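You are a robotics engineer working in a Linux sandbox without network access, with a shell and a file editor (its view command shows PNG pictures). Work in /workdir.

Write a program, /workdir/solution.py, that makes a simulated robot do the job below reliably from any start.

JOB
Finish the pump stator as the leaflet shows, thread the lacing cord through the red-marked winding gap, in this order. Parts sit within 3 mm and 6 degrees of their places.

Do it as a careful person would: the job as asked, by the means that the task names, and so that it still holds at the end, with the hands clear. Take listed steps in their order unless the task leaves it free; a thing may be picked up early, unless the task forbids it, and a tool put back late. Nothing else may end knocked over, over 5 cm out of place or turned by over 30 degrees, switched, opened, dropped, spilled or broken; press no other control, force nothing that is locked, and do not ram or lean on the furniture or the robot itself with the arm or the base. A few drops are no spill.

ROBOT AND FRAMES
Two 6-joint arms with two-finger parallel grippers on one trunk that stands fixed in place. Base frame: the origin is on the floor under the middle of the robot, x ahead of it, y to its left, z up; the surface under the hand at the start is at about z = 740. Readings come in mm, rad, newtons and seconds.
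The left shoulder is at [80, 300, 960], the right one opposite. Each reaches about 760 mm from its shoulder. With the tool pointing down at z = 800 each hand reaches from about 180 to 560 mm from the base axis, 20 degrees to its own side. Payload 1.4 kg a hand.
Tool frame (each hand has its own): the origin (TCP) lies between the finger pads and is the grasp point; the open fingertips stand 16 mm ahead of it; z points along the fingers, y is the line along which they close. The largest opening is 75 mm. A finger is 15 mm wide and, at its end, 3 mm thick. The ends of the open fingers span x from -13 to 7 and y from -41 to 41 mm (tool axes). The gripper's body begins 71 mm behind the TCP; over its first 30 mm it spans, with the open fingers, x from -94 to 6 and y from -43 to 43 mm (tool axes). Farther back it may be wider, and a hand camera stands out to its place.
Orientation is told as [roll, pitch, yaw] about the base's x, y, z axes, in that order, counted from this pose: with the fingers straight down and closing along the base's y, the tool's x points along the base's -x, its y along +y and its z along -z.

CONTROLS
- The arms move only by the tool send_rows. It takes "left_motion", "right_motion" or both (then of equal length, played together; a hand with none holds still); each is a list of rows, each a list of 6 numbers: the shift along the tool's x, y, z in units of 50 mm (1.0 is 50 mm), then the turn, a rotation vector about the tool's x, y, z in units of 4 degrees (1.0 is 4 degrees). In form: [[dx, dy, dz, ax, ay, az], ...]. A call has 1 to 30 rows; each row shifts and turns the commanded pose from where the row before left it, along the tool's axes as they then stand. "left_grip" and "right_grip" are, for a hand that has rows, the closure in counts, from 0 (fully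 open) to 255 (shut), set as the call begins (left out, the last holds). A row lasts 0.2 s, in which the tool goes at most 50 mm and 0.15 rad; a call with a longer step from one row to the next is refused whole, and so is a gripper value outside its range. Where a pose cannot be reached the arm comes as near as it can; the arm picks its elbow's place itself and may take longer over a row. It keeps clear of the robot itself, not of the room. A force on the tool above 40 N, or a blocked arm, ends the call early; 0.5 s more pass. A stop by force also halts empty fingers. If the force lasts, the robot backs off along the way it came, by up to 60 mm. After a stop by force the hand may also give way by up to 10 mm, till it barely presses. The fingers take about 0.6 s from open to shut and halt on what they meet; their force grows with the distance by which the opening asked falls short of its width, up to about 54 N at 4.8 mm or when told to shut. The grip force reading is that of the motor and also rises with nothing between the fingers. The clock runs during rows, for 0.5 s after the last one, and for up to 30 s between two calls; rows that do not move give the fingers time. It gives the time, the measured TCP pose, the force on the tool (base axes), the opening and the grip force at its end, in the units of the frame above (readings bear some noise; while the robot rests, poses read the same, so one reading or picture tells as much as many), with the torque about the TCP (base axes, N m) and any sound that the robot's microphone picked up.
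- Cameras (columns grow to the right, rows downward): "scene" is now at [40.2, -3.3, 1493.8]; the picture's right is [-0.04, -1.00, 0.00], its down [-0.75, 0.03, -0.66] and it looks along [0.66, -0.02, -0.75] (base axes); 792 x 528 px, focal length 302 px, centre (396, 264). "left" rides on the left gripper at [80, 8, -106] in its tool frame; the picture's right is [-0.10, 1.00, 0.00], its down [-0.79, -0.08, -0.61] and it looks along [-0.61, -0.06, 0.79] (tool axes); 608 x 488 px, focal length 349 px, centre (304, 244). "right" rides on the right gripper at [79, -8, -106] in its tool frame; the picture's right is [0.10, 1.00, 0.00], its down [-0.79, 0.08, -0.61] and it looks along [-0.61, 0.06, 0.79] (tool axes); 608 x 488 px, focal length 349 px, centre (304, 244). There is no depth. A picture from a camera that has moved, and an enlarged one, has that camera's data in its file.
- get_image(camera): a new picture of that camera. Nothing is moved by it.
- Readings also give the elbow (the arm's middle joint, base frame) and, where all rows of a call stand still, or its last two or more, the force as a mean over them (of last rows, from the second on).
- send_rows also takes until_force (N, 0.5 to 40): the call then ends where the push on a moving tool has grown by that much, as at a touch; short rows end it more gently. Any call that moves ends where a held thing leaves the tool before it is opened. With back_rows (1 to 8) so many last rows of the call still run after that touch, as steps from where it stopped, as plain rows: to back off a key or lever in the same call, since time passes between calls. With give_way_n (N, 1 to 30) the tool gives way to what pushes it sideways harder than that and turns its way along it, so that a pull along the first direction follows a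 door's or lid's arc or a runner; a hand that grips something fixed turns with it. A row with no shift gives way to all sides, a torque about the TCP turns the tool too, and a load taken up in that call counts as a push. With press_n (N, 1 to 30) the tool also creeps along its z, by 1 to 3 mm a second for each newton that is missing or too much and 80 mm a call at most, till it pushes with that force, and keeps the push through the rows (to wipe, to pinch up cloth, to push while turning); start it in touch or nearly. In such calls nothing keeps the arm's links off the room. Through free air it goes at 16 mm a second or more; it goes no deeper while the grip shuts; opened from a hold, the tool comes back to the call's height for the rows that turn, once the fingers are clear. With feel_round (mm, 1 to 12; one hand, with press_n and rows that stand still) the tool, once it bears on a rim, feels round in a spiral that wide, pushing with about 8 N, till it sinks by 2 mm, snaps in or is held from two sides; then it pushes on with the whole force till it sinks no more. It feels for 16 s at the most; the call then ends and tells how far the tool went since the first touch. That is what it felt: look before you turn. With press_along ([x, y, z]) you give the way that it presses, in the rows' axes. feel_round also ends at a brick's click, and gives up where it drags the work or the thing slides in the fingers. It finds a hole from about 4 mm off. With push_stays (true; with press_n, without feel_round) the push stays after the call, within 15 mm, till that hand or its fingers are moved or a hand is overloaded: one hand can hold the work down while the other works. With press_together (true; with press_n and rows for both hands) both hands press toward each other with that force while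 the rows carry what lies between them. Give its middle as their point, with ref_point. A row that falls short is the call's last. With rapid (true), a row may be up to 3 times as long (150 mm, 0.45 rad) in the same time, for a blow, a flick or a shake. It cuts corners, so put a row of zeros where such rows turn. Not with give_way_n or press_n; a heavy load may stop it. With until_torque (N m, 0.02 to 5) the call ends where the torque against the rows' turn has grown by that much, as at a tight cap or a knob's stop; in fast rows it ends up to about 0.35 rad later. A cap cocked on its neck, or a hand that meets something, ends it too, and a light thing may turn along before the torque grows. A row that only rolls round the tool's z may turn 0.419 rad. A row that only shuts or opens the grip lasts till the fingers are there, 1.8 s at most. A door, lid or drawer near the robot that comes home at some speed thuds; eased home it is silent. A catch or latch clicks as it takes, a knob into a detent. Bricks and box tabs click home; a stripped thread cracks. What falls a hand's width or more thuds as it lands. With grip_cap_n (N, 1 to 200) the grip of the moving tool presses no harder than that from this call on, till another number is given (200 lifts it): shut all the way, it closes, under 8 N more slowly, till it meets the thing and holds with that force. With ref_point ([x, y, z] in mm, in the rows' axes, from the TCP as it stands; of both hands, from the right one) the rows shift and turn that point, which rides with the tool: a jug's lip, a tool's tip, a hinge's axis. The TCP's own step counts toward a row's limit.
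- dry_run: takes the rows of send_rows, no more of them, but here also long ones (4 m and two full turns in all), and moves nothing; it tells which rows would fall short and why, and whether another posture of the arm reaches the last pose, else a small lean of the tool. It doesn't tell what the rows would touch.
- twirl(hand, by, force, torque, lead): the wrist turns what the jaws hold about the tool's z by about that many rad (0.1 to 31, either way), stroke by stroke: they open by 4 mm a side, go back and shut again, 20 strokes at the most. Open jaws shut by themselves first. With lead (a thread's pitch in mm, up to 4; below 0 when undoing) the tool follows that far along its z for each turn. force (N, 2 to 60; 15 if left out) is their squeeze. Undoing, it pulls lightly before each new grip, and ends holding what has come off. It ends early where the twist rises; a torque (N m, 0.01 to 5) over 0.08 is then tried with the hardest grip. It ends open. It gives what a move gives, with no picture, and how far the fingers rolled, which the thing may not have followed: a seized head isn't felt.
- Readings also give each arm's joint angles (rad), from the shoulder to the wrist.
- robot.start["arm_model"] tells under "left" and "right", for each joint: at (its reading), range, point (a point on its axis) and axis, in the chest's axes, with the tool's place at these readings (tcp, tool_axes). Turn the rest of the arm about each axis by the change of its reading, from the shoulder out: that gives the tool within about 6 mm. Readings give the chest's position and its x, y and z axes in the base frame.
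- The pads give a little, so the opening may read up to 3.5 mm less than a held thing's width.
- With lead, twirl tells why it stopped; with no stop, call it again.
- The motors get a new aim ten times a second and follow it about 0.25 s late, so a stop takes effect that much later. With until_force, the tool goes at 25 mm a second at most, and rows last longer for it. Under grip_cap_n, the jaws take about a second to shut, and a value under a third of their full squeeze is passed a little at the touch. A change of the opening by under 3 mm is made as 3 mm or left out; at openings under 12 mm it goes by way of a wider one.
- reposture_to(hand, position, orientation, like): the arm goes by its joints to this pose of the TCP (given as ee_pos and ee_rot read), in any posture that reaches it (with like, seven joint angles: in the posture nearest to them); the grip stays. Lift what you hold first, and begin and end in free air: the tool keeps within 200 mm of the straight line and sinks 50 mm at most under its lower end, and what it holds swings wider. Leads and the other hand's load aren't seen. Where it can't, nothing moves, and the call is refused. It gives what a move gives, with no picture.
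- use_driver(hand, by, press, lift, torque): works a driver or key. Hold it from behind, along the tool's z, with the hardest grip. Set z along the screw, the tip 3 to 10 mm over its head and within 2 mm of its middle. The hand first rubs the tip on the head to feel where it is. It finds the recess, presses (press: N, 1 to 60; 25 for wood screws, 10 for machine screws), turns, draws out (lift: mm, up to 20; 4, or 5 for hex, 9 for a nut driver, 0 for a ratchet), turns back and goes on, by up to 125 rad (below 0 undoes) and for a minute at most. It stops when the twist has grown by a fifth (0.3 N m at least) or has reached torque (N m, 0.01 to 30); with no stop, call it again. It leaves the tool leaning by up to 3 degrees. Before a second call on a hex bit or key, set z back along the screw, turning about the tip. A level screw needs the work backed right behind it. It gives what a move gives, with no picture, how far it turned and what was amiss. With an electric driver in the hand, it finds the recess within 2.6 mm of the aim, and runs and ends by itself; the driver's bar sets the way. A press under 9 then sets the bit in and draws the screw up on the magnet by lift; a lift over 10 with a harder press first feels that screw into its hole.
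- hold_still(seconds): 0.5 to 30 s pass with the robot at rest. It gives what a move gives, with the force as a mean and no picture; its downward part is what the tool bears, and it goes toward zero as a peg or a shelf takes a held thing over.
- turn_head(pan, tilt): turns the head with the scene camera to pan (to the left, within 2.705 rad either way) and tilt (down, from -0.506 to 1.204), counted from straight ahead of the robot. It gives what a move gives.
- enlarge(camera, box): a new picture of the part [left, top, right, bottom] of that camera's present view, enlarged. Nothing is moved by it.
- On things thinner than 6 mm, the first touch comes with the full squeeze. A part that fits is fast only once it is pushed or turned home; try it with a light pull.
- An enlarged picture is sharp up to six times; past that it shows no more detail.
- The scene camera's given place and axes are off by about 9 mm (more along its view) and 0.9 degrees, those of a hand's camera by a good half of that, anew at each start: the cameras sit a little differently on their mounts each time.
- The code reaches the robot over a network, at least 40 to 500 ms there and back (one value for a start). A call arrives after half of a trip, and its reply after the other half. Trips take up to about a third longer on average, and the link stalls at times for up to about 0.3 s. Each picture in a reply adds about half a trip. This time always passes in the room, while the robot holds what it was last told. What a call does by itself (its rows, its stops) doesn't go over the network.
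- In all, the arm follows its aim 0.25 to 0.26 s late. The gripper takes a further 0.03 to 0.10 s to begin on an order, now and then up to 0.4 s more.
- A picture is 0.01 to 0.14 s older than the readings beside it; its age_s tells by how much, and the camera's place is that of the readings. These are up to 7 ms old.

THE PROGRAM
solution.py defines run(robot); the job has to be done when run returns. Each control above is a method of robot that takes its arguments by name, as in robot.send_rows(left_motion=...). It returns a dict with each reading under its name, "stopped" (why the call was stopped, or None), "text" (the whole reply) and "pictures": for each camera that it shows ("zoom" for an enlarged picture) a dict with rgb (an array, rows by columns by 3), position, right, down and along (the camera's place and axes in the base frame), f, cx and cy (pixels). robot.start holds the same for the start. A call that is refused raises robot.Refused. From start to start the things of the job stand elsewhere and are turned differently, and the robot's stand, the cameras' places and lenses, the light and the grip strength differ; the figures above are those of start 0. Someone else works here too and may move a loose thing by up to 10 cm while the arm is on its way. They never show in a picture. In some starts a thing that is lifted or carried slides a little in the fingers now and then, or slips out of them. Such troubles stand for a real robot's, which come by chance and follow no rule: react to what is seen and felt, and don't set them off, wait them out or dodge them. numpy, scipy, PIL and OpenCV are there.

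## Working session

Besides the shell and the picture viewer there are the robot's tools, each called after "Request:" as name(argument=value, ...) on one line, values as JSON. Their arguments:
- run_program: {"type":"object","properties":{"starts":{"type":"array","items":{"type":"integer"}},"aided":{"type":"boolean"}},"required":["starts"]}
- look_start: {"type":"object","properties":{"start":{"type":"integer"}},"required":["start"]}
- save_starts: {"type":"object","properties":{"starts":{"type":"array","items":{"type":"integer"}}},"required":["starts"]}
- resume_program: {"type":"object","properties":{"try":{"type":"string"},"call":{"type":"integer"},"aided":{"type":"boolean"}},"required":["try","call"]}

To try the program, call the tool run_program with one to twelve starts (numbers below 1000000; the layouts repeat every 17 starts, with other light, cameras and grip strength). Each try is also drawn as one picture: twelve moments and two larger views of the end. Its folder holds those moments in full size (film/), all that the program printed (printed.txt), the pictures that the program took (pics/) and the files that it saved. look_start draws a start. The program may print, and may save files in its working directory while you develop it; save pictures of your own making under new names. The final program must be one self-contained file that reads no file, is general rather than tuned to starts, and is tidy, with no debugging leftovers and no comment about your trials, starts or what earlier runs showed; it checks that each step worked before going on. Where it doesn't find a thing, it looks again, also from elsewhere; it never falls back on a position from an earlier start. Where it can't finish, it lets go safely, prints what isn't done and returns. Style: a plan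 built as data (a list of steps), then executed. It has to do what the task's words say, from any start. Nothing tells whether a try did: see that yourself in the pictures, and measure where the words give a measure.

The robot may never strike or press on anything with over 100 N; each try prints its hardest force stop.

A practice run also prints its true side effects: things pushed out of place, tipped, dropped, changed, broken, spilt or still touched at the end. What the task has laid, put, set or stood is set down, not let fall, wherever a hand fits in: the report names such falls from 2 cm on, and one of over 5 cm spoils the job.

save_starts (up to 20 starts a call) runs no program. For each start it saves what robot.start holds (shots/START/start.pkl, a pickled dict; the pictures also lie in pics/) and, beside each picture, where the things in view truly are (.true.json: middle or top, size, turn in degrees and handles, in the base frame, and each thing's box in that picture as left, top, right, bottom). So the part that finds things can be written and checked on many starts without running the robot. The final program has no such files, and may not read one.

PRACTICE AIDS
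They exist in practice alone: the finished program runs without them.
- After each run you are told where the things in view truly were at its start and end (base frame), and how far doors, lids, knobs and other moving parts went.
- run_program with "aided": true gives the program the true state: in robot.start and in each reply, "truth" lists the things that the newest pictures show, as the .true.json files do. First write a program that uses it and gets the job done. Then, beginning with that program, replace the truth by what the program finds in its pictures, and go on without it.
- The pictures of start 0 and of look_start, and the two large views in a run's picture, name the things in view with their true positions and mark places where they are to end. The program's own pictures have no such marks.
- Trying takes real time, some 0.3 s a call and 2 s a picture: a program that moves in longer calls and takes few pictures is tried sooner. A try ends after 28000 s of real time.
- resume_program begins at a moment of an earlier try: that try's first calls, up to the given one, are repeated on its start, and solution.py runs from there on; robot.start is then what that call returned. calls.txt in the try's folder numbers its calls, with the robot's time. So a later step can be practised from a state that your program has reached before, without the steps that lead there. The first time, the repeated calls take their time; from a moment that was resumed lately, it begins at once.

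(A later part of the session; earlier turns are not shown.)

View /tmp/s1.png

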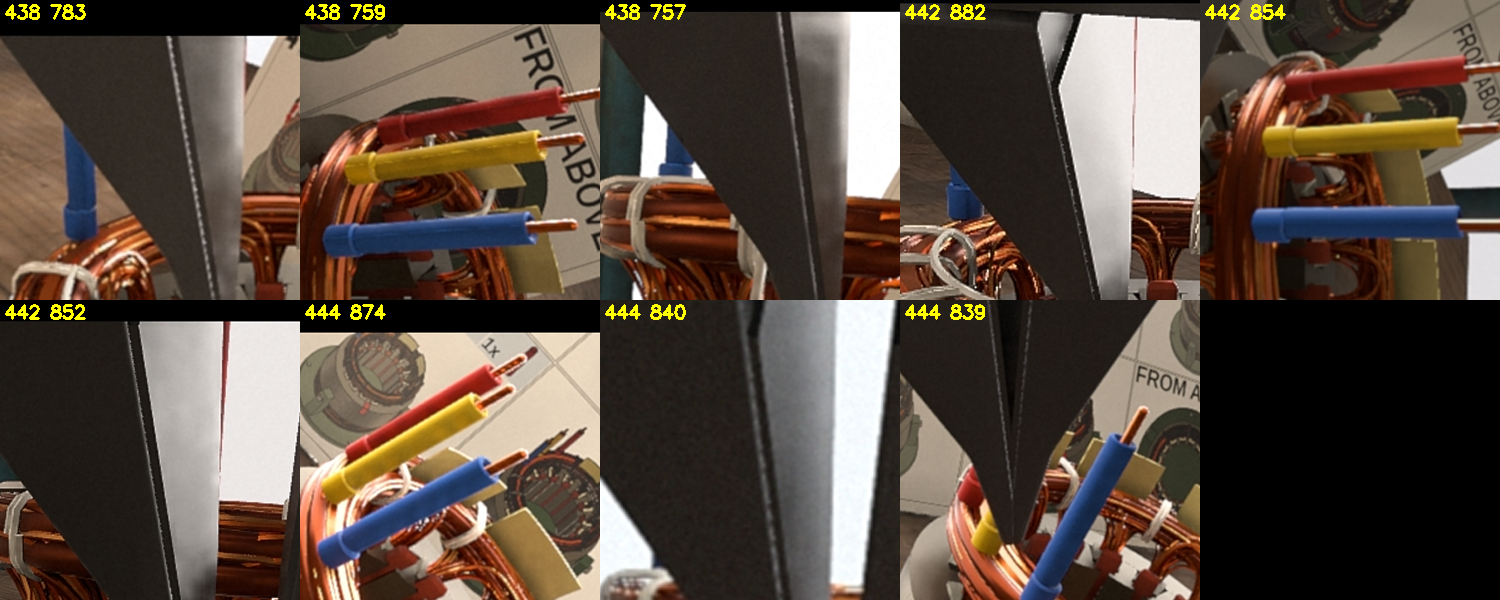

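View /tmp/s.png

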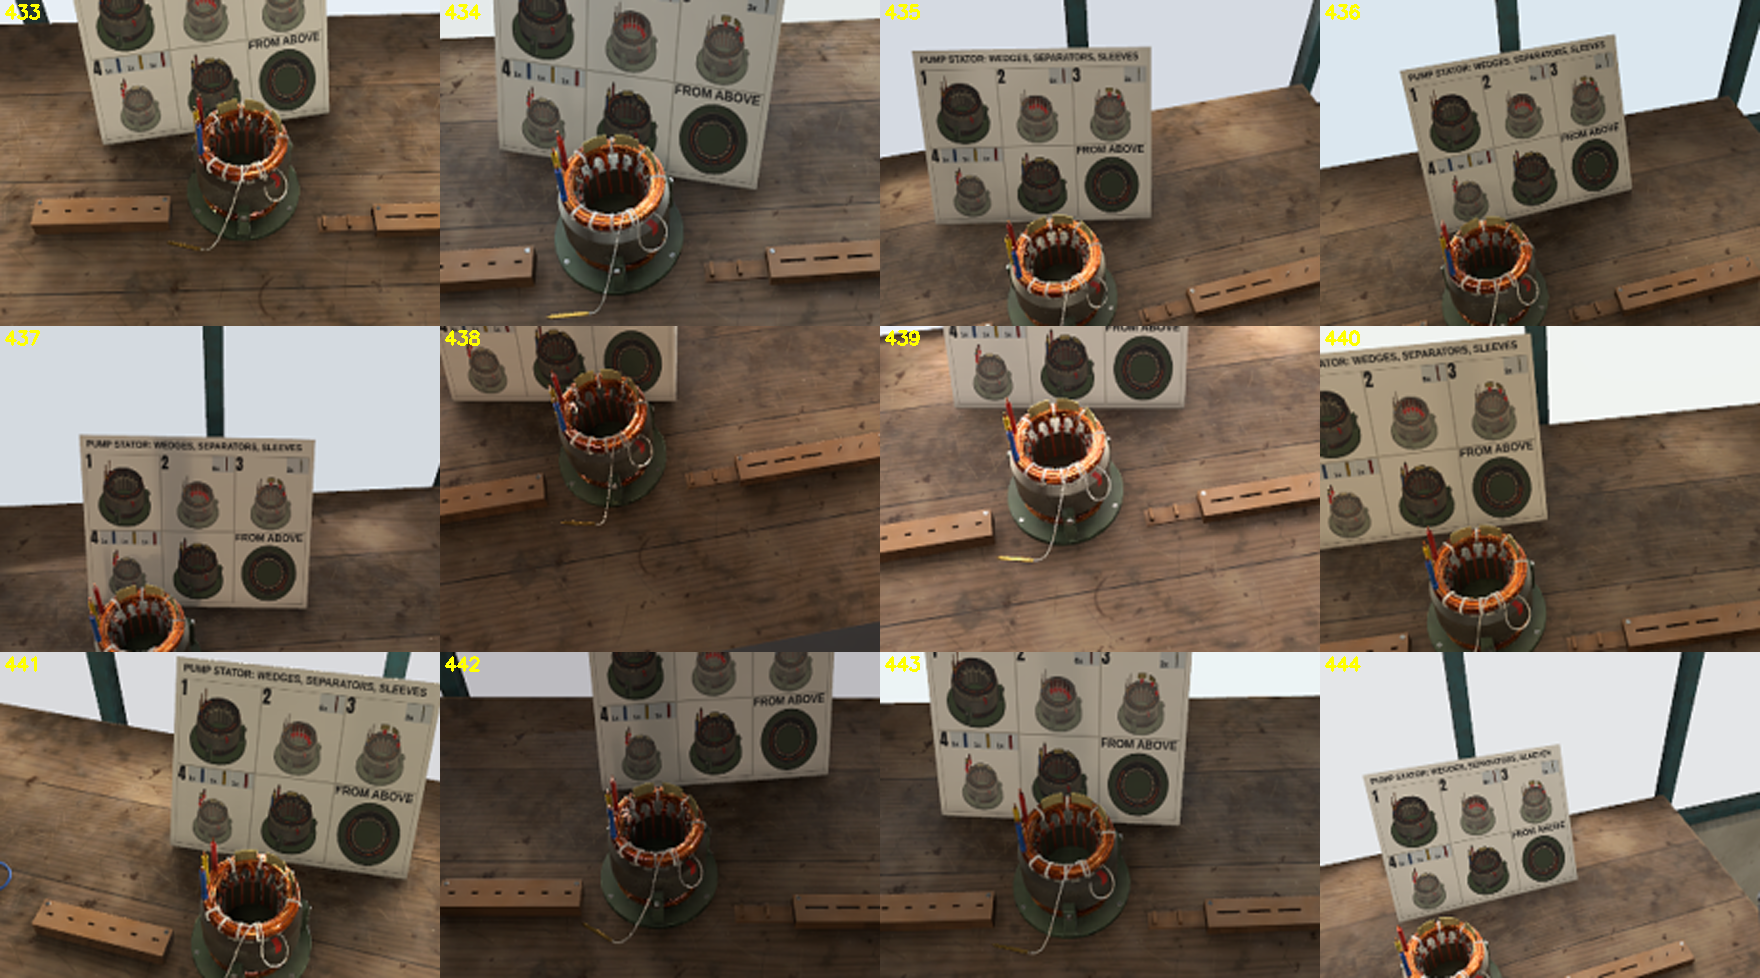

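```bash
cd /workdir; rm -rf runs/*/{ov,cp,pics}; sed -n 520,1050p solution.py
```

```text
            T = station(angle)
            sight = unit(apply(inv(T), eye) - (self.GROOVE, 0, self.TIE_TOP))
            for side, y in ((-1, -2.45), (1, 1.65)):
                if sight[2] > 0.3 and abs(sight[1]) < 1.2 * sight[2]:
                    yield moved(T, edge((56, y, self.TIE_TOP), (64, y, self.TIE_TOP), side * Y, WHITE, 1.2))
                for radius, half in self.TIE_SIDES:
                    if np.sign(radius - self.GROOVE) * sight[0] > 0.6:
                        yield moved(T, edge((radius, side * half, 20), (radius, side * half, 27), side * Y, WHITE, 1.2))
        if np.hypot(*eye[:2]) > self.OUTSIDE + 5:
            yield flanks(eye, np.zeros(3), self.OUTSIDE, -25, -1, EITHER, 1.5)

    def behind_leads(self, points, eye):
        rays, behind = points - eye, np.zeros(len(points), bool)
        lengths = np.hypot(rays[:, 0], rays[:, 1])
        for angle in self.LEADS.values():
            foot = station(angle, self.LEAD)[:3, 3]
            along = rays[:, :2] @ (foot - eye)[:2] / lengths
            x, y, z = (eye + rays * (along / lengths)[:, None] - foot).T
            radius = np.where(z < self.COLLAR_TOP, self.COLLAR, self.WIRE) + 0.3
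            behind |= (along > 0) & (along < lengths - 6) & (z < self.LEAD_TOP) & (z > self.RING[3]) & (np.hypot(x, y) < radius)
        return behind

    def edges(self, eye):
        rows = np.vstack(list(self.features(eye)))
        return rows[~hidden(rows[:, :3], eye, self.solid) & ~self.behind_leads(rows[:, :3], eye)]


def box_edges(eye, half, low, high, cue, foot=True, trim=0.8, step=1.5):
    """The contour of an upright box."""
    lows, highs = np.r_[-half[0], -half[1], low], np.r_[half[0], half[1], high]
    rows = []
    for along in range(3):
        i, j = (along + 1) % 3, (along + 2) % 3
        for si in (-1, 1):
            for sj in (-1, 1):
                corner = np.where(np.eye(3)[i] * si + np.eye(3)[j] * sj > 0, highs, lows)
                on_foot = along != 2 and corner[2] == low
                if ((eye[i] - corner[i]) * si > 0) != ((eye[j] - corner[j]) * sj > 0) and (foot or not on_foot):
                    a, b = corner.copy(), corner.copy()
                    a[along], b[along] = lows[along] + trim, highs[along] - trim
                    rows.append(edge(a, b, np.eye(3)[i] * si + np.eye(3)[j] * sj, cue, step))
    return np.vstack(rows) if rows else np.zeros((0, 13))


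def level_ring(half, z):
    return np.array([(x * half[0], y * half[1], z) for x in (-1, 1) for y in (-1, 1)])


class Part:
    """A loose part. Its frame has the origin at the end that goes in first, and z along its length.

    In its rack, which is RACK high, that end stands FOOT over the bench. SHOWN is the stretch that shows when it is in place.
    It may lie at any of the ROLLS; LOOKALIKES are the turns that can't be told from afar then. A search is SURE at that rating.
    """

    TURNS, ROLLS, LOOKALIKES, CORD, SURE = (0, 180), (0,), (HERE, turn(Z, 90)), np.inf, 0.45
    seated, lost, misses = False, False, 0

    def __init__(self, T, racked=False):
        self.T, self.home, self.racked = T, T, racked
        self.middle = Z * self.LENGTH / 2
        self.half = np.r_[self.HALF, self.LENGTH / 2]
        self.spots = np.vstack([line(corner, corner + Z * self.LENGTH, 4) for corner in level_ring(self.HALF, 0)])

    @classmethod
    def symmetries(cls):
        return [flip @ turn(Z, angle) for flip in (HERE, shift(Z * cls.LENGTH) @ turn(X, 180)) for angle in cls.TURNS]

    def twins(self):
        """The poses that this part may be taken to have; one from a rack keeps its sides as they are."""
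        return [self.T] if self.racked else [self.T @ S for S in self.symmetries()]

    def edges(self, eye):
        return contour(self.CORNERS, eye, self.CUE)

    def distance(self, points):
        return box_distance(points, self.middle, self.half)

    @classmethod
    def lying(cls, roll=0):
        """Its pose when it lies level with its middle at the origin and its leading end toward x."""
        return turn(Y, -90) @ turn(Z, roll) @ shift(-Z * cls.LENGTH / 2)

    def favour(self, view, T):
        """What else in a picture speaks for this pose."""
        return 0.0

    @property
    def centre(self):
        return apply(self.T, self.middle)

    def spine(self, low, high):
        return line(Z * low, Z * high, 3)


class Wedge(Part):
    NAME, CUE, HALF, LENGTH = "slot wedge", (1.0, -1.4, 0, 0), (1.5, 4.5), 62.0
    FOOT, RACK, SHOWN = 8.0, 28.0, (55, 62)
    CORNERS = np.vstack([level_ring((1, 3.5), 0), level_ring(HALF, 2), level_ring(HALF, 60), level_ring((1, 3.5), 62)])

    def edges(self, eye):
        among_copper = abs(np.hypot(*self.T[:2, 3]) - Stator.SLOT) < 20
        return contour(self.CORNERS, eye, RED_NOT_ORANGE if among_copper else self.CUE)


class Sleeve(Part):
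    HALF, LENGTH = (3.8, 3.8), 45.0
    FOOT, RACK, SHOWN, LOOKALIKES = 20.0, 20.0, (10, 45), (HERE,)
    CORNERS = np.array([station(angle, radius, z)[:3, 3] for angle in range(0, 360, 15)
                        for radius, z in ((3.4, 0), (3.82, 0.4), (3.82, 44.6), (3.4, 45))])

    def edges(self, eye):
        """Its contour, and the near half of the rim that faces the eye."""
        toward = np.degrees(np.arctan2(eye[1], eye[0]))
        rims = [arc(3.45, z, (0, way), EITHER, 0.3, (toward - 50, toward + 50))
                for z, way in ((0.15, -1), (self.LENGTH - 0.15, 1)) if way * unit(eye - Z * z)[2] > 0.3]
        return np.vstack([contour(self.CORNERS, eye, self.CUE, (1.5, 0.3)), *rims])

    def twins(self):
        return [T @ turn(Z, angle) for T in super().twins()[::2] for angle in range(0, 360, 15)]

    def distance(self, points):
        return box_distance(np.c_[np.hypot(points[:, 0], points[:, 1]), points[:, 2]], (0, 22.5), (3.8, 22.5))


class BlueSleeve(Sleeve):
    NAME, CUE, COLOUR = "blue sleeve", BLUE, "blue"


class YellowSleeve(Sleeve):
    NAME, CUE, COLOUR, SURE = "yellow sleeve", YELLOW, "yellow", 0.36


class RedSleeve(Sleeve):
    NAME, CUE, COLOUR, SURE = "red sleeve", RED, "red", 0.55


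class Separator(Part):
    """A thin sheet, bent round a centre that lies on its -x."""

    NAME, CUE, HALF, LENGTH = "phase separator", STRAW, (0.5, 17.0), 28.0
    FOOT, RACK, SHOWN = 12.0, 20.0, (20, 28)
    RADIUS, SPAN, TURNS, ROLLS, SURE = 60.0, 16.3, (0,), (0, 180), 0.38
    LOOKALIKES = [shift(Z * 14) @ turn(X, spin) @ turn(Z, roll) @ shift(-Z * 14) for spin in (0, 90) for roll in (0, 180)]
    # Their rack goes on in a plate with the bodkin's two rests: middles, from the last separator, and half sizes.
    RACK_END = (((-1, 31, 10), (25, 7, 10)), ((-1, 82, 2), (14, 44, 2)), ((-1, 77, 7), (10, 3, 7)), ((-1, 117, 7), (10, 3, 7)))

    def __init__(self, T, racked=False):
        super().__init__(T, racked)
        self.spots = np.array([self.on_sheet(angle, z) for angle in np.linspace(-self.SPAN, self.SPAN, 9)
                               for z in np.linspace(0, self.LENGTH, 6)])
        joints = np.array([[self.on_sheet(angle, z, out) for z in (0, self.LENGTH) for out in (-self.HALF[0], self.HALF[0])]
                           for angle in np.linspace(-self.SPAN, self.SPAN, 6)])
        self.pieces = np.concatenate([joints[:-1], joints[1:]], 1)

    def on_sheet(self, angle, z, out=0.0):
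        return station(angle, self.RADIUS + out, z)[:3, 3] - X * self.RADIUS

    def spine(self, low, high):
        return self.spots[(self.spots[:, 2] >= low) & (self.spots[:, 2] <= high)]

    def edges(self, eye):
        return outline(self.pieces, eye, self.CUE)

    def distance(self, points):
        x, y, z = (points + X * self.RADIUS).T
        return box_distance(np.c_[np.hypot(x, y) - self.RADIUS, np.arctan2(y, x) * self.RADIUS, z], self.middle, self.half)


class Bodkin(Part):
    """Its point leads; the cord leaves its other end and reaches CORD mm from the knot on the stator."""

    NAME, CUE, HALF, LENGTH, CORD = "lacing bodkin", YELLOW, (1.5, 2.5), 58.0, 270.0
    SHOWN, ROLLS, EYE = (0, 15), (0, 90), 54.0
    LOOKALIKES = [flip @ turn(Z, roll) for flip in (HERE, shift(Z * LENGTH) @ turn(X, 180)) for roll in range(0, 360, 90)]
    CORNERS = np.vstack([level_ring((1.35, 0.15), 0.4), level_ring((1.35, 2.3), 8), level_ring((1.35, 2.3), 57.9)])

    @classmethod
    def symmetries(cls):
        return [turn(Z, angle) for angle in cls.TURNS]

    def twins(self):
        return [self.T]

    @property
    def tail(self):
        return apply(self.T, Z * self.LENGTH)

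    def edges(self, eye):
        rows = [contour(self.CORNERS, eye, self.CUE, (1.5, 0.6)), flanks(eye, np.zeros(3), 0.95, 60, 63, WHITE, 0.5)]
        sight = unit(eye - self.middle)
        if (np.abs(sight[:2]) * self.HALF[::-1] > 0.55).all():
            crease = np.r_[np.sign(sight[:2]) * (1.35, 2.3), 0]
            rows.append(edge(crease + Z * 9, crease + Z * 56, crease, EITHER))
        if unit(eye - Z * self.EYE)[0] > 0.3:
            rows.append(moved(shift(self.HALF[0], 0, self.EYE) @ turn(Y, 90), arc(1.1, 0, (1, 0), (-0.8, -0.2, 0.6, 0), 0.35)))
        return np.vstack(rows)

    def favour(self, view, T):
        """The white cord tells its tail from its point."""
        ways = [turn(axis, angle)[:3, 2] for axis in (X, Y) for angle in range(-60, 61, 6)]
        arcs = self.middle + np.multiply.outer(range(3, 12), ways)
        blues = (sample(view.shades, view.project(apply(T, self.middle + arcs * way))[0])[..., 2] for way in (1, -1))
        tail, point = (np.median(blue.max(1)) for blue in blues)
        return 0.3 * np.tanh(2 * (tail - point))

    def cord(self, view, T):
        """Frames on the bench, 2 mm apart with x along the cord, that follow it from the tail in a picture from above."""
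        tail = view.at_height(view.project(apply(T, Z * self.LENGTH))[0], BENCH + 1.5)
        traces = [(0, [shift(tail) @ headed(unit(T[:3, 2] * (1, 1, 0))) @ shift(Y * aside)]) for aside in range(-3, 4)]
        probes = [[(x, y, 0) for x in (0.5, 1.5, 2.5)] for y in (-2.5, -0.5, 0.5, 2.5)]
        for _ in range(33):
            bends = [(score - angle ** 2 / 1000, frames, frames[-1] @ turn(Z, angle))
                     for score, frames in traces for angle in range(-24, 25, 6)]
            blue = sample(view.shades, view.project([apply(bend, probes) for _, _, bend in bends])[0])[..., 2].mean(2)
            traces = [(score + across @ (-1, 1, 1, -1), frames + [bend @ shift(X * 2)])
                      for (score, frames, bend), across in zip(bends, blue)]
            traces = heapq.nlargest(30, traces, key=lambda trace: trace[0])
        return list(itertools.takewhile(lambda frame: view.frames(frame[:3, 3], 10), traces[0][1]))


class Rests:
    """The bodkin's two rests and their plate, given as boxes."""

    def __init__(self, boxes):
        self.boxes = boxes

    def edges(self, eye):
        rows = []
        for (middle, half), (along, i, j) in itertools.product(self.boxes, ((X, Y, Z), (Y, X, Z), (Z, X, Y))):
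            for one, other in itertools.product((i, -i), (j, -j) if along is Z else (j,)):
                corner, way = middle + (half - 0.2) * (one + other), along * (half - 1)
                if max((eye - corner) @ one, (eye - corner) @ other) > 0:
                    rows.append(edge(corner - way, corner + way, one + other, EITHER, 1 + half[1] / 40))
        return np.vstack(rows)


# ---------------------------------------------------------------- the arm's build


class Linkage:
    """Joints: swing, shoulder, elbow, wrist pitch, wrist side, roll; all zero stands straight up."""

    LINKS = ((0, 0, 0), (20.0, 0, 0), (0, 0, 264.0), (0, 0, 252.2), (0, 0, 73.8), (0, 0, 0))
    AXES = (Z, Y, Y, Y, X, Z)
    TOOL = (43.5, 0, 166.7)
    LOW = np.array([-2.5, -1.5, 0.0, -1.29, -1.53, -2.05])
    HIGH = np.array([2.5, 2.05, 2.8, 1.77, 1.53, 2.05])
    TRUNK = 70.0
    FOOT, STAND = ((0, 0, -110), (0, 0, 5), 64), ((0, 0, -250), (106, 800, 149))

    def __init__(self, root):
        self.root = root

    def frames(self, joints):
        T, frames = self.root, []
        for link, axis, angle in zip(self.LINKS, self.AXES, joints):
            T = T @ pose(rot(axis * angle), link)
            frames.append(T)
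        return frames + [T @ shift(self.TOOL)]

    def tool(self, joints):
        return self.frames(joints)[-1]

    def solve(self, T):
        """The joint angles for tool poses, and how many mm the wrist could go farther out or nearer to the trunk."""
        upper, fore, last = (link[2] for link in self.LINKS[2:5])
        T = inv(self.root) @ T
        x, y, z = (T[..., :3, :] @ np.r_[np.negative(self.TOOL), 1]).T
        swing = np.arctan2(y, x)
        north, west, upward = (T[..., k, :3].T for k in range(3))
        forward, sideways = north * np.cos(swing) + west * np.sin(swing), west * np.cos(swing) - north * np.sin(swing)
        pitch = np.pi - np.arctan2(forward[2], -upward[2])
        side, roll = -np.arcsin(np.clip(sideways[2], -1, 1)), np.arctan2(sideways[0], sideways[1])
        ahead, up = np.hypot(x, y) - self.LINKS[1][0] - last * np.sin(pitch), z - last * np.cos(pitch)
        span = np.hypot(ahead, up)
        elbow = np.arccos(np.clip((span ** 2 - upper ** 2 - fore ** 2) / (2 * upper * fore), -1, 1))
        shoulder = np.arctan2(ahead, up) - np.arctan2(fore * np.sin(elbow), upper + fore * np.cos(elbow))
        reach = np.minimum(upper + fore - span, np.minimum(x, x - last * np.sin(pitch) * np.cos(swing)) - self.TRUNK)
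        return np.stack([swing, shoulder, elbow, pitch - shoulder - elbow, side, roll], -1), reach

    def spare(self, T, offsets=0.0):
        """What is left to the nearest limit, counting a degree of a joint as 2 mm of reach."""
        joints, reach = self.solve(T)
        below, above = joints - offsets - self.LOW, self.HIGH - joints + offsets
        return np.minimum(reach, 2 * np.degrees(np.minimum(np.delete(below, 2, -1).min(-1), above.min(-1))))

    def gap(self, balls):
        """From these balls to the arm's foot or the stand that it is on."""
        points = apply(inv(self.root), balls[:, :3])
        return (np.minimum(rod_distance(points, *self.FOOT), box_distance(points, *self.STAND)) - balls[:, 3]).min()


class Gripper:
    """The hand's shape in its tool frame."""

    FRONT, TIP, ROOT = 7.0, 16.0, -71.0
    BACK = ((-71, -47, -35, -19, -1, 16), (-88, -88, -64, -42, -24, -4.2))
    THICK = ((-71, -45, -40, -10.2, 16), (22, 22, 20.4, 7.9, 3.3))
    BODY = ((-44, 0, -79), (50, 43, 8))
    SHUT_TIP = level_ring((5.6, 3.3), 16) + X * 1.4
    MOTOR = ((-43.5, 0, -110), (-43.5, 0, -175), 31)

    def __init__(self, side):
        self.side = side
        self.camera = np.array([90, 8 * side, -120.0])
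        self.stick = (self.camera * (0, 1, 1) - X * 15, self.camera, 6)
        self.stored = {}

    def balls(self, opening):
        """Rows of centre and radius that cover its surface."""
        opening = round(opening)
        if opening not in self.stored:
            skin = []
            for z in np.r_[np.arange(self.TIP, -14, -2.0), np.arange(-14, self.ROOT, -3.0)]:
                back, thick = np.interp(z, *self.BACK), np.interp(z, *self.THICK)
                rim = [line((self.FRONT, 0, z), (self.FRONT, thick, z), 3),
                       line((self.FRONT, thick, z), (back, thick, z), 3 if z > -14 else 9),
                       line((back, thick, z), (back, 0, z), 4)]
                skin += [(np.vstack(rim) + Y * opening / 2) * (1, side, 1) for side in (-1, 1)]
            middle, half = np.array(self.BODY)
            corners = [middle + half * (x, y, 1) for x, y in ((1, 1), (1, -1), (-1, -1), (-1, 1), (1, 1))]
            skin += [line(a, b, 4) - Z * drop for a, b in zip(corners, corners[1:]) for drop in (0, 8, 16)]
            skin = np.vstack(skin)
            rods = [(line(a, b, radius / 2), radius) for a, b, radius in (self.MOTOR, self.stick)]
            rods.append((self.camera[None], 16))
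            self.stored[opening] = np.vstack([np.c_[skin, np.zeros(len(skin))]]
                                             + [np.c_[spots, np.full(len(spots), r)] for spots, r in rods])
        return self.stored[opening]

    def distance(self, points, opening):
        x, y, z = points.T
        beside = np.abs(y) - opening / 2
        finger = np.max([x - self.FRONT, (np.interp(z, *self.BACK) - x) * 0.65, -beside,
                         (beside - np.interp(z, *self.THICK)) * 0.92, z - self.TIP, self.ROOT - z], 0)
        return np.min([finger, box_distance(points, *self.BODY), rod_distance(points, *self.MOTOR),
                       rod_distance(points, *self.stick), np.linalg.norm(points - self.camera, axis=1) - 16], 0)


class Fingers:
    """The fingers' outline as their own camera sees it."""

    OUTER = ((7, 3.3, 16), (7, 7.86, -10.15), (7, 20.36, -40))
    INNER = ((7, 0, 16), (-4.15, 0, 16), (-24, 1.26, -1), (-42, 2.89, -19))

    def __init__(self, opening):
        rows = []
        for side in (-1, 1):
            for chain, outward in ((self.OUTER, Y * side), (self.INNER, Z - X / 2)):
                corners = (np.array(chain) + Y * opening / 2) * (1, side, 1)
                rows += [edge(a + unit(b - a), b - unit(b - a), outward, EITHER, 1.2)
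                         for a, b in zip(corners, corners[1:])]
        self.rows = np.vstack(rows)

    def edges(self, eye):
        return self.rows


# ---------------------------------------------------------------- moving an arm


class Trouble(Exception):
    """A step did not work out."""


class Unreachable(Trouble):
    """An arm can't get to where it is wanted; nothing has moved."""


class Lost(Trouble):
    """A part is not where it should be."""

    def __init__(self, part):
        super().__init__(f"the {part.NAME} is not where it should be")
        self.part = part


class Arm:
    """An arm's readings, the joint angles it was last told, and what is known of its errors."""

    WIDEST = 75.0
    PLAY = np.radians([0.1, 0.06, 0.06, 0.12, 0.18, 0.2])

    def __init__(self, robot, name):
        self.robot, self.name = robot, name
        first, shoulder = np.add(robot.start["arm_model"][name]["point"][:2], robot.start["chest position"])
        self.on_base = Linkage(shift(first[0], first[1], shoulder[2]))
        self.linkage = Linkage(self.on_base.root)
        self.gripper = Gripper(np.sign(first[1]))
        self.offsets, self.untrimmed = np.zeros(6), None
        self.note(robot.start)
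        self.told, self.adrift = self.read.copy(), False
        picture = robot.start["pictures"][name]
        self.mount = inv(self.tool) @ View(picture).told
        self.lens = picture["f"], np.array(picture["rgb"].shape[1::-1])
        self.held = self.hold = self.in_hand = self.expected = self.partner = self.stopped = None

    def note(self, reply):
        R = Rotation.from_euler("xyz", reply[self.name + "_ee_rot"]).as_matrix() @ POINTING_DOWN
        self.read = self.on_base.solve(pose(R, reply[self.name + "_ee_pos"]))[0]
        self.opening = reply[self.name + "_opening"]
        self.force = np.array(reply.get(self.name + "_mean force", reply[self.name + "_wrist_force"]))

    @property
    def joints(self):
        return self.read + self.offsets

    @property
    def tool(self):
        return self.linkage.tool(self.joints)

    @property
    def aim(self):
        """Where the tool would be if the joints did just as they were told."""
        return self.linkage.tool(self.told + self.offsets)

    @property
    def lag(self):
        return twist_to(self.tool, self.aim)[:3]

    @property
    def camera(self):
        return self.tool @ self.mount

    def joints_for(self, T):
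        return self.linkage.solve(T)[0]

    def spare(self, T):
        return self.linkage.spare(T, self.offsets)

    def limbs(self, joints):
        frames = self.linkage.frames(joints)
        elbow, wrist, hand = (frames[k][:3, 3] for k in (2, 3, 4))
        return frames[-1], [(elbow, wrist, 38), (wrist, hand, 52), (hand, apply(frames[4], -X * 64), 38)]

    def balls(self, joints, opening, carrying=True):
        """The tool's pose, and rows of centre and radius that cover forearm, hand and load."""
        T, limbs = self.limbs(joints)
        hand = self.gripper.balls(opening)
        rows = [np.c_[apply(T, hand[:, :3]), hand[:, 3]]]
        rows += [np.insert(line(a, b, 25), 3, radius, 1) for a, b, radius in limbs]
        if self.held and carrying:
            rows.append(np.insert(apply(T @ self.in_hand, self.held.spots), 3, 0, 1))
        return T, np.vstack(rows)

    def distance(self, points, joints, opening):
        T, limbs = self.limbs(joints)
        found = np.min([rod_distance(points, *limb) for limb in limbs], 0)
        local = apply(inv(T), points)
        rough = np.linalg.norm(local - (0, 0, -70), axis=1) - 140
        near = rough < 30
        rough[near] = self.gripper.distance(local[near], opening)
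        return np.minimum(found, rough)

    def follow(self, path, opening=None, **options):
        """Run through these true joint angles, one row each; False if something stopped the arm."""
        if opening is not None:
            options[self.name + "_grip"] = int(np.clip(round(255 * (1 - opening / self.WIDEST)), 0, 255))
        for first in range(0, len(path), 30):
            chunk = np.array(path[first:first + 30]) - self.offsets
            poses = [self.linkage.tool(joints) for joints in [self.told, *chunk]]
            steps = [inv(a) @ b for a, b in zip(poses, poses[1:])]
            rows = [[*(step[:3, 3] / 50), *(np.degrees(rotvec(step[:3, :3])) / 4)] for step in steps]
            reply = self.robot.send_rows(**{self.name + "_motion": rows}, **options)
            trailing = self.told - self.read
            for arm in (self, self.partner):
                arm.note(reply)
            self.stopped = reply["stopped"] or ("out of reach" if "out of reach" in reply["text"] else None)
            self.told = self.read + trailing * (not reply["stopped"]) if self.stopped else chunk[-1]
            self.adrift = self.adrift or bool(self.stopped)
            for arm in (self, self.partner):
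                slipped = f"({arm.name} hand): the held thing left" in (self.stopped or "")
                if arm.held and (slipped or arm.opening < arm.hold.width / 3 - 0.4):
                    arm.held.T = arm.tool @ arm.in_hand
                    raise Lost(arm.held)
            if self.stopped:
                return False
        return True

    def swing(self, start, goal, step=36.0):
        """Joint angles on the straight way between two postures, a row apart."""
        samples = [self.linkage.tool(joints) for joints in np.linspace(start, goal, 6)]
        gaps = np.array([apart(a, b) for a, b in zip(samples, samples[1:])])
        rows = 5 * max((gaps / (step, min(step / 5, 7.5))).max(), np.abs(goal - start).max() / 5 / 0.14)
        return list(np.linspace(start, goal, int(rows) + 2)[1:])

    def straight(self, start, goal, step=12.0):
        """Joint angles on the straight way between two tool poses."""
        distance, angle = apart(start, goal)
        rows = int(max(distance / step, angle / min(step / 2, 7))) + 1
        twist = twist_to(start, goal)
        return [self.joints_for(nudged(start, twist * (k + 1) / rows)) for k in range(rows)]

    def glide(self, goal, step=12.0, pause=3, **options):
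        path = self.straight(self.aim, goal, step)
        return self.follow(path + path[-1:] * pause, **options)

    def rest(self, rows=1, **options):
        return self.follow([self.told + self.offsets] * rows, **options)

    @property
    def trimmed(self):
        return self.untrimmed is not None

    def trim(self, T):
        """Correct the arm's place by T, for the neighbourhood of this posture."""
        if not self.trimmed:
            self.untrimmed = self.linkage.root
        self.linkage.root = squared(T @ self.linkage.root)

    def untrim(self):
        if self.trimmed:
            self.linkage.root, self.untrimmed = self.untrimmed, None

    def keep(self, part, hold):
        self.held, self.hold = part, hold
        self.in_hand = self.expected = inv(hold.T)

    def let_go(self, gape):
        self.held = None
        self.rest(4, opening=self.hold.width + gape)

    def sensitivity(self, point):
        """How a pose seen at this point shifts with each joint's offset and with the camera's mount."""
        frames = self.linkage.frames(self.joints)
        columns = []
        for T, axis in zip(frames, self.linkage.AXES):
            axis = T[:3, :3] @ axis
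            columns.append(np.r_[np.cross(axis, point - T[:3, 3]), axis])
        return np.hstack([np.array(columns).T, leverage(frames[-1], point)])
```

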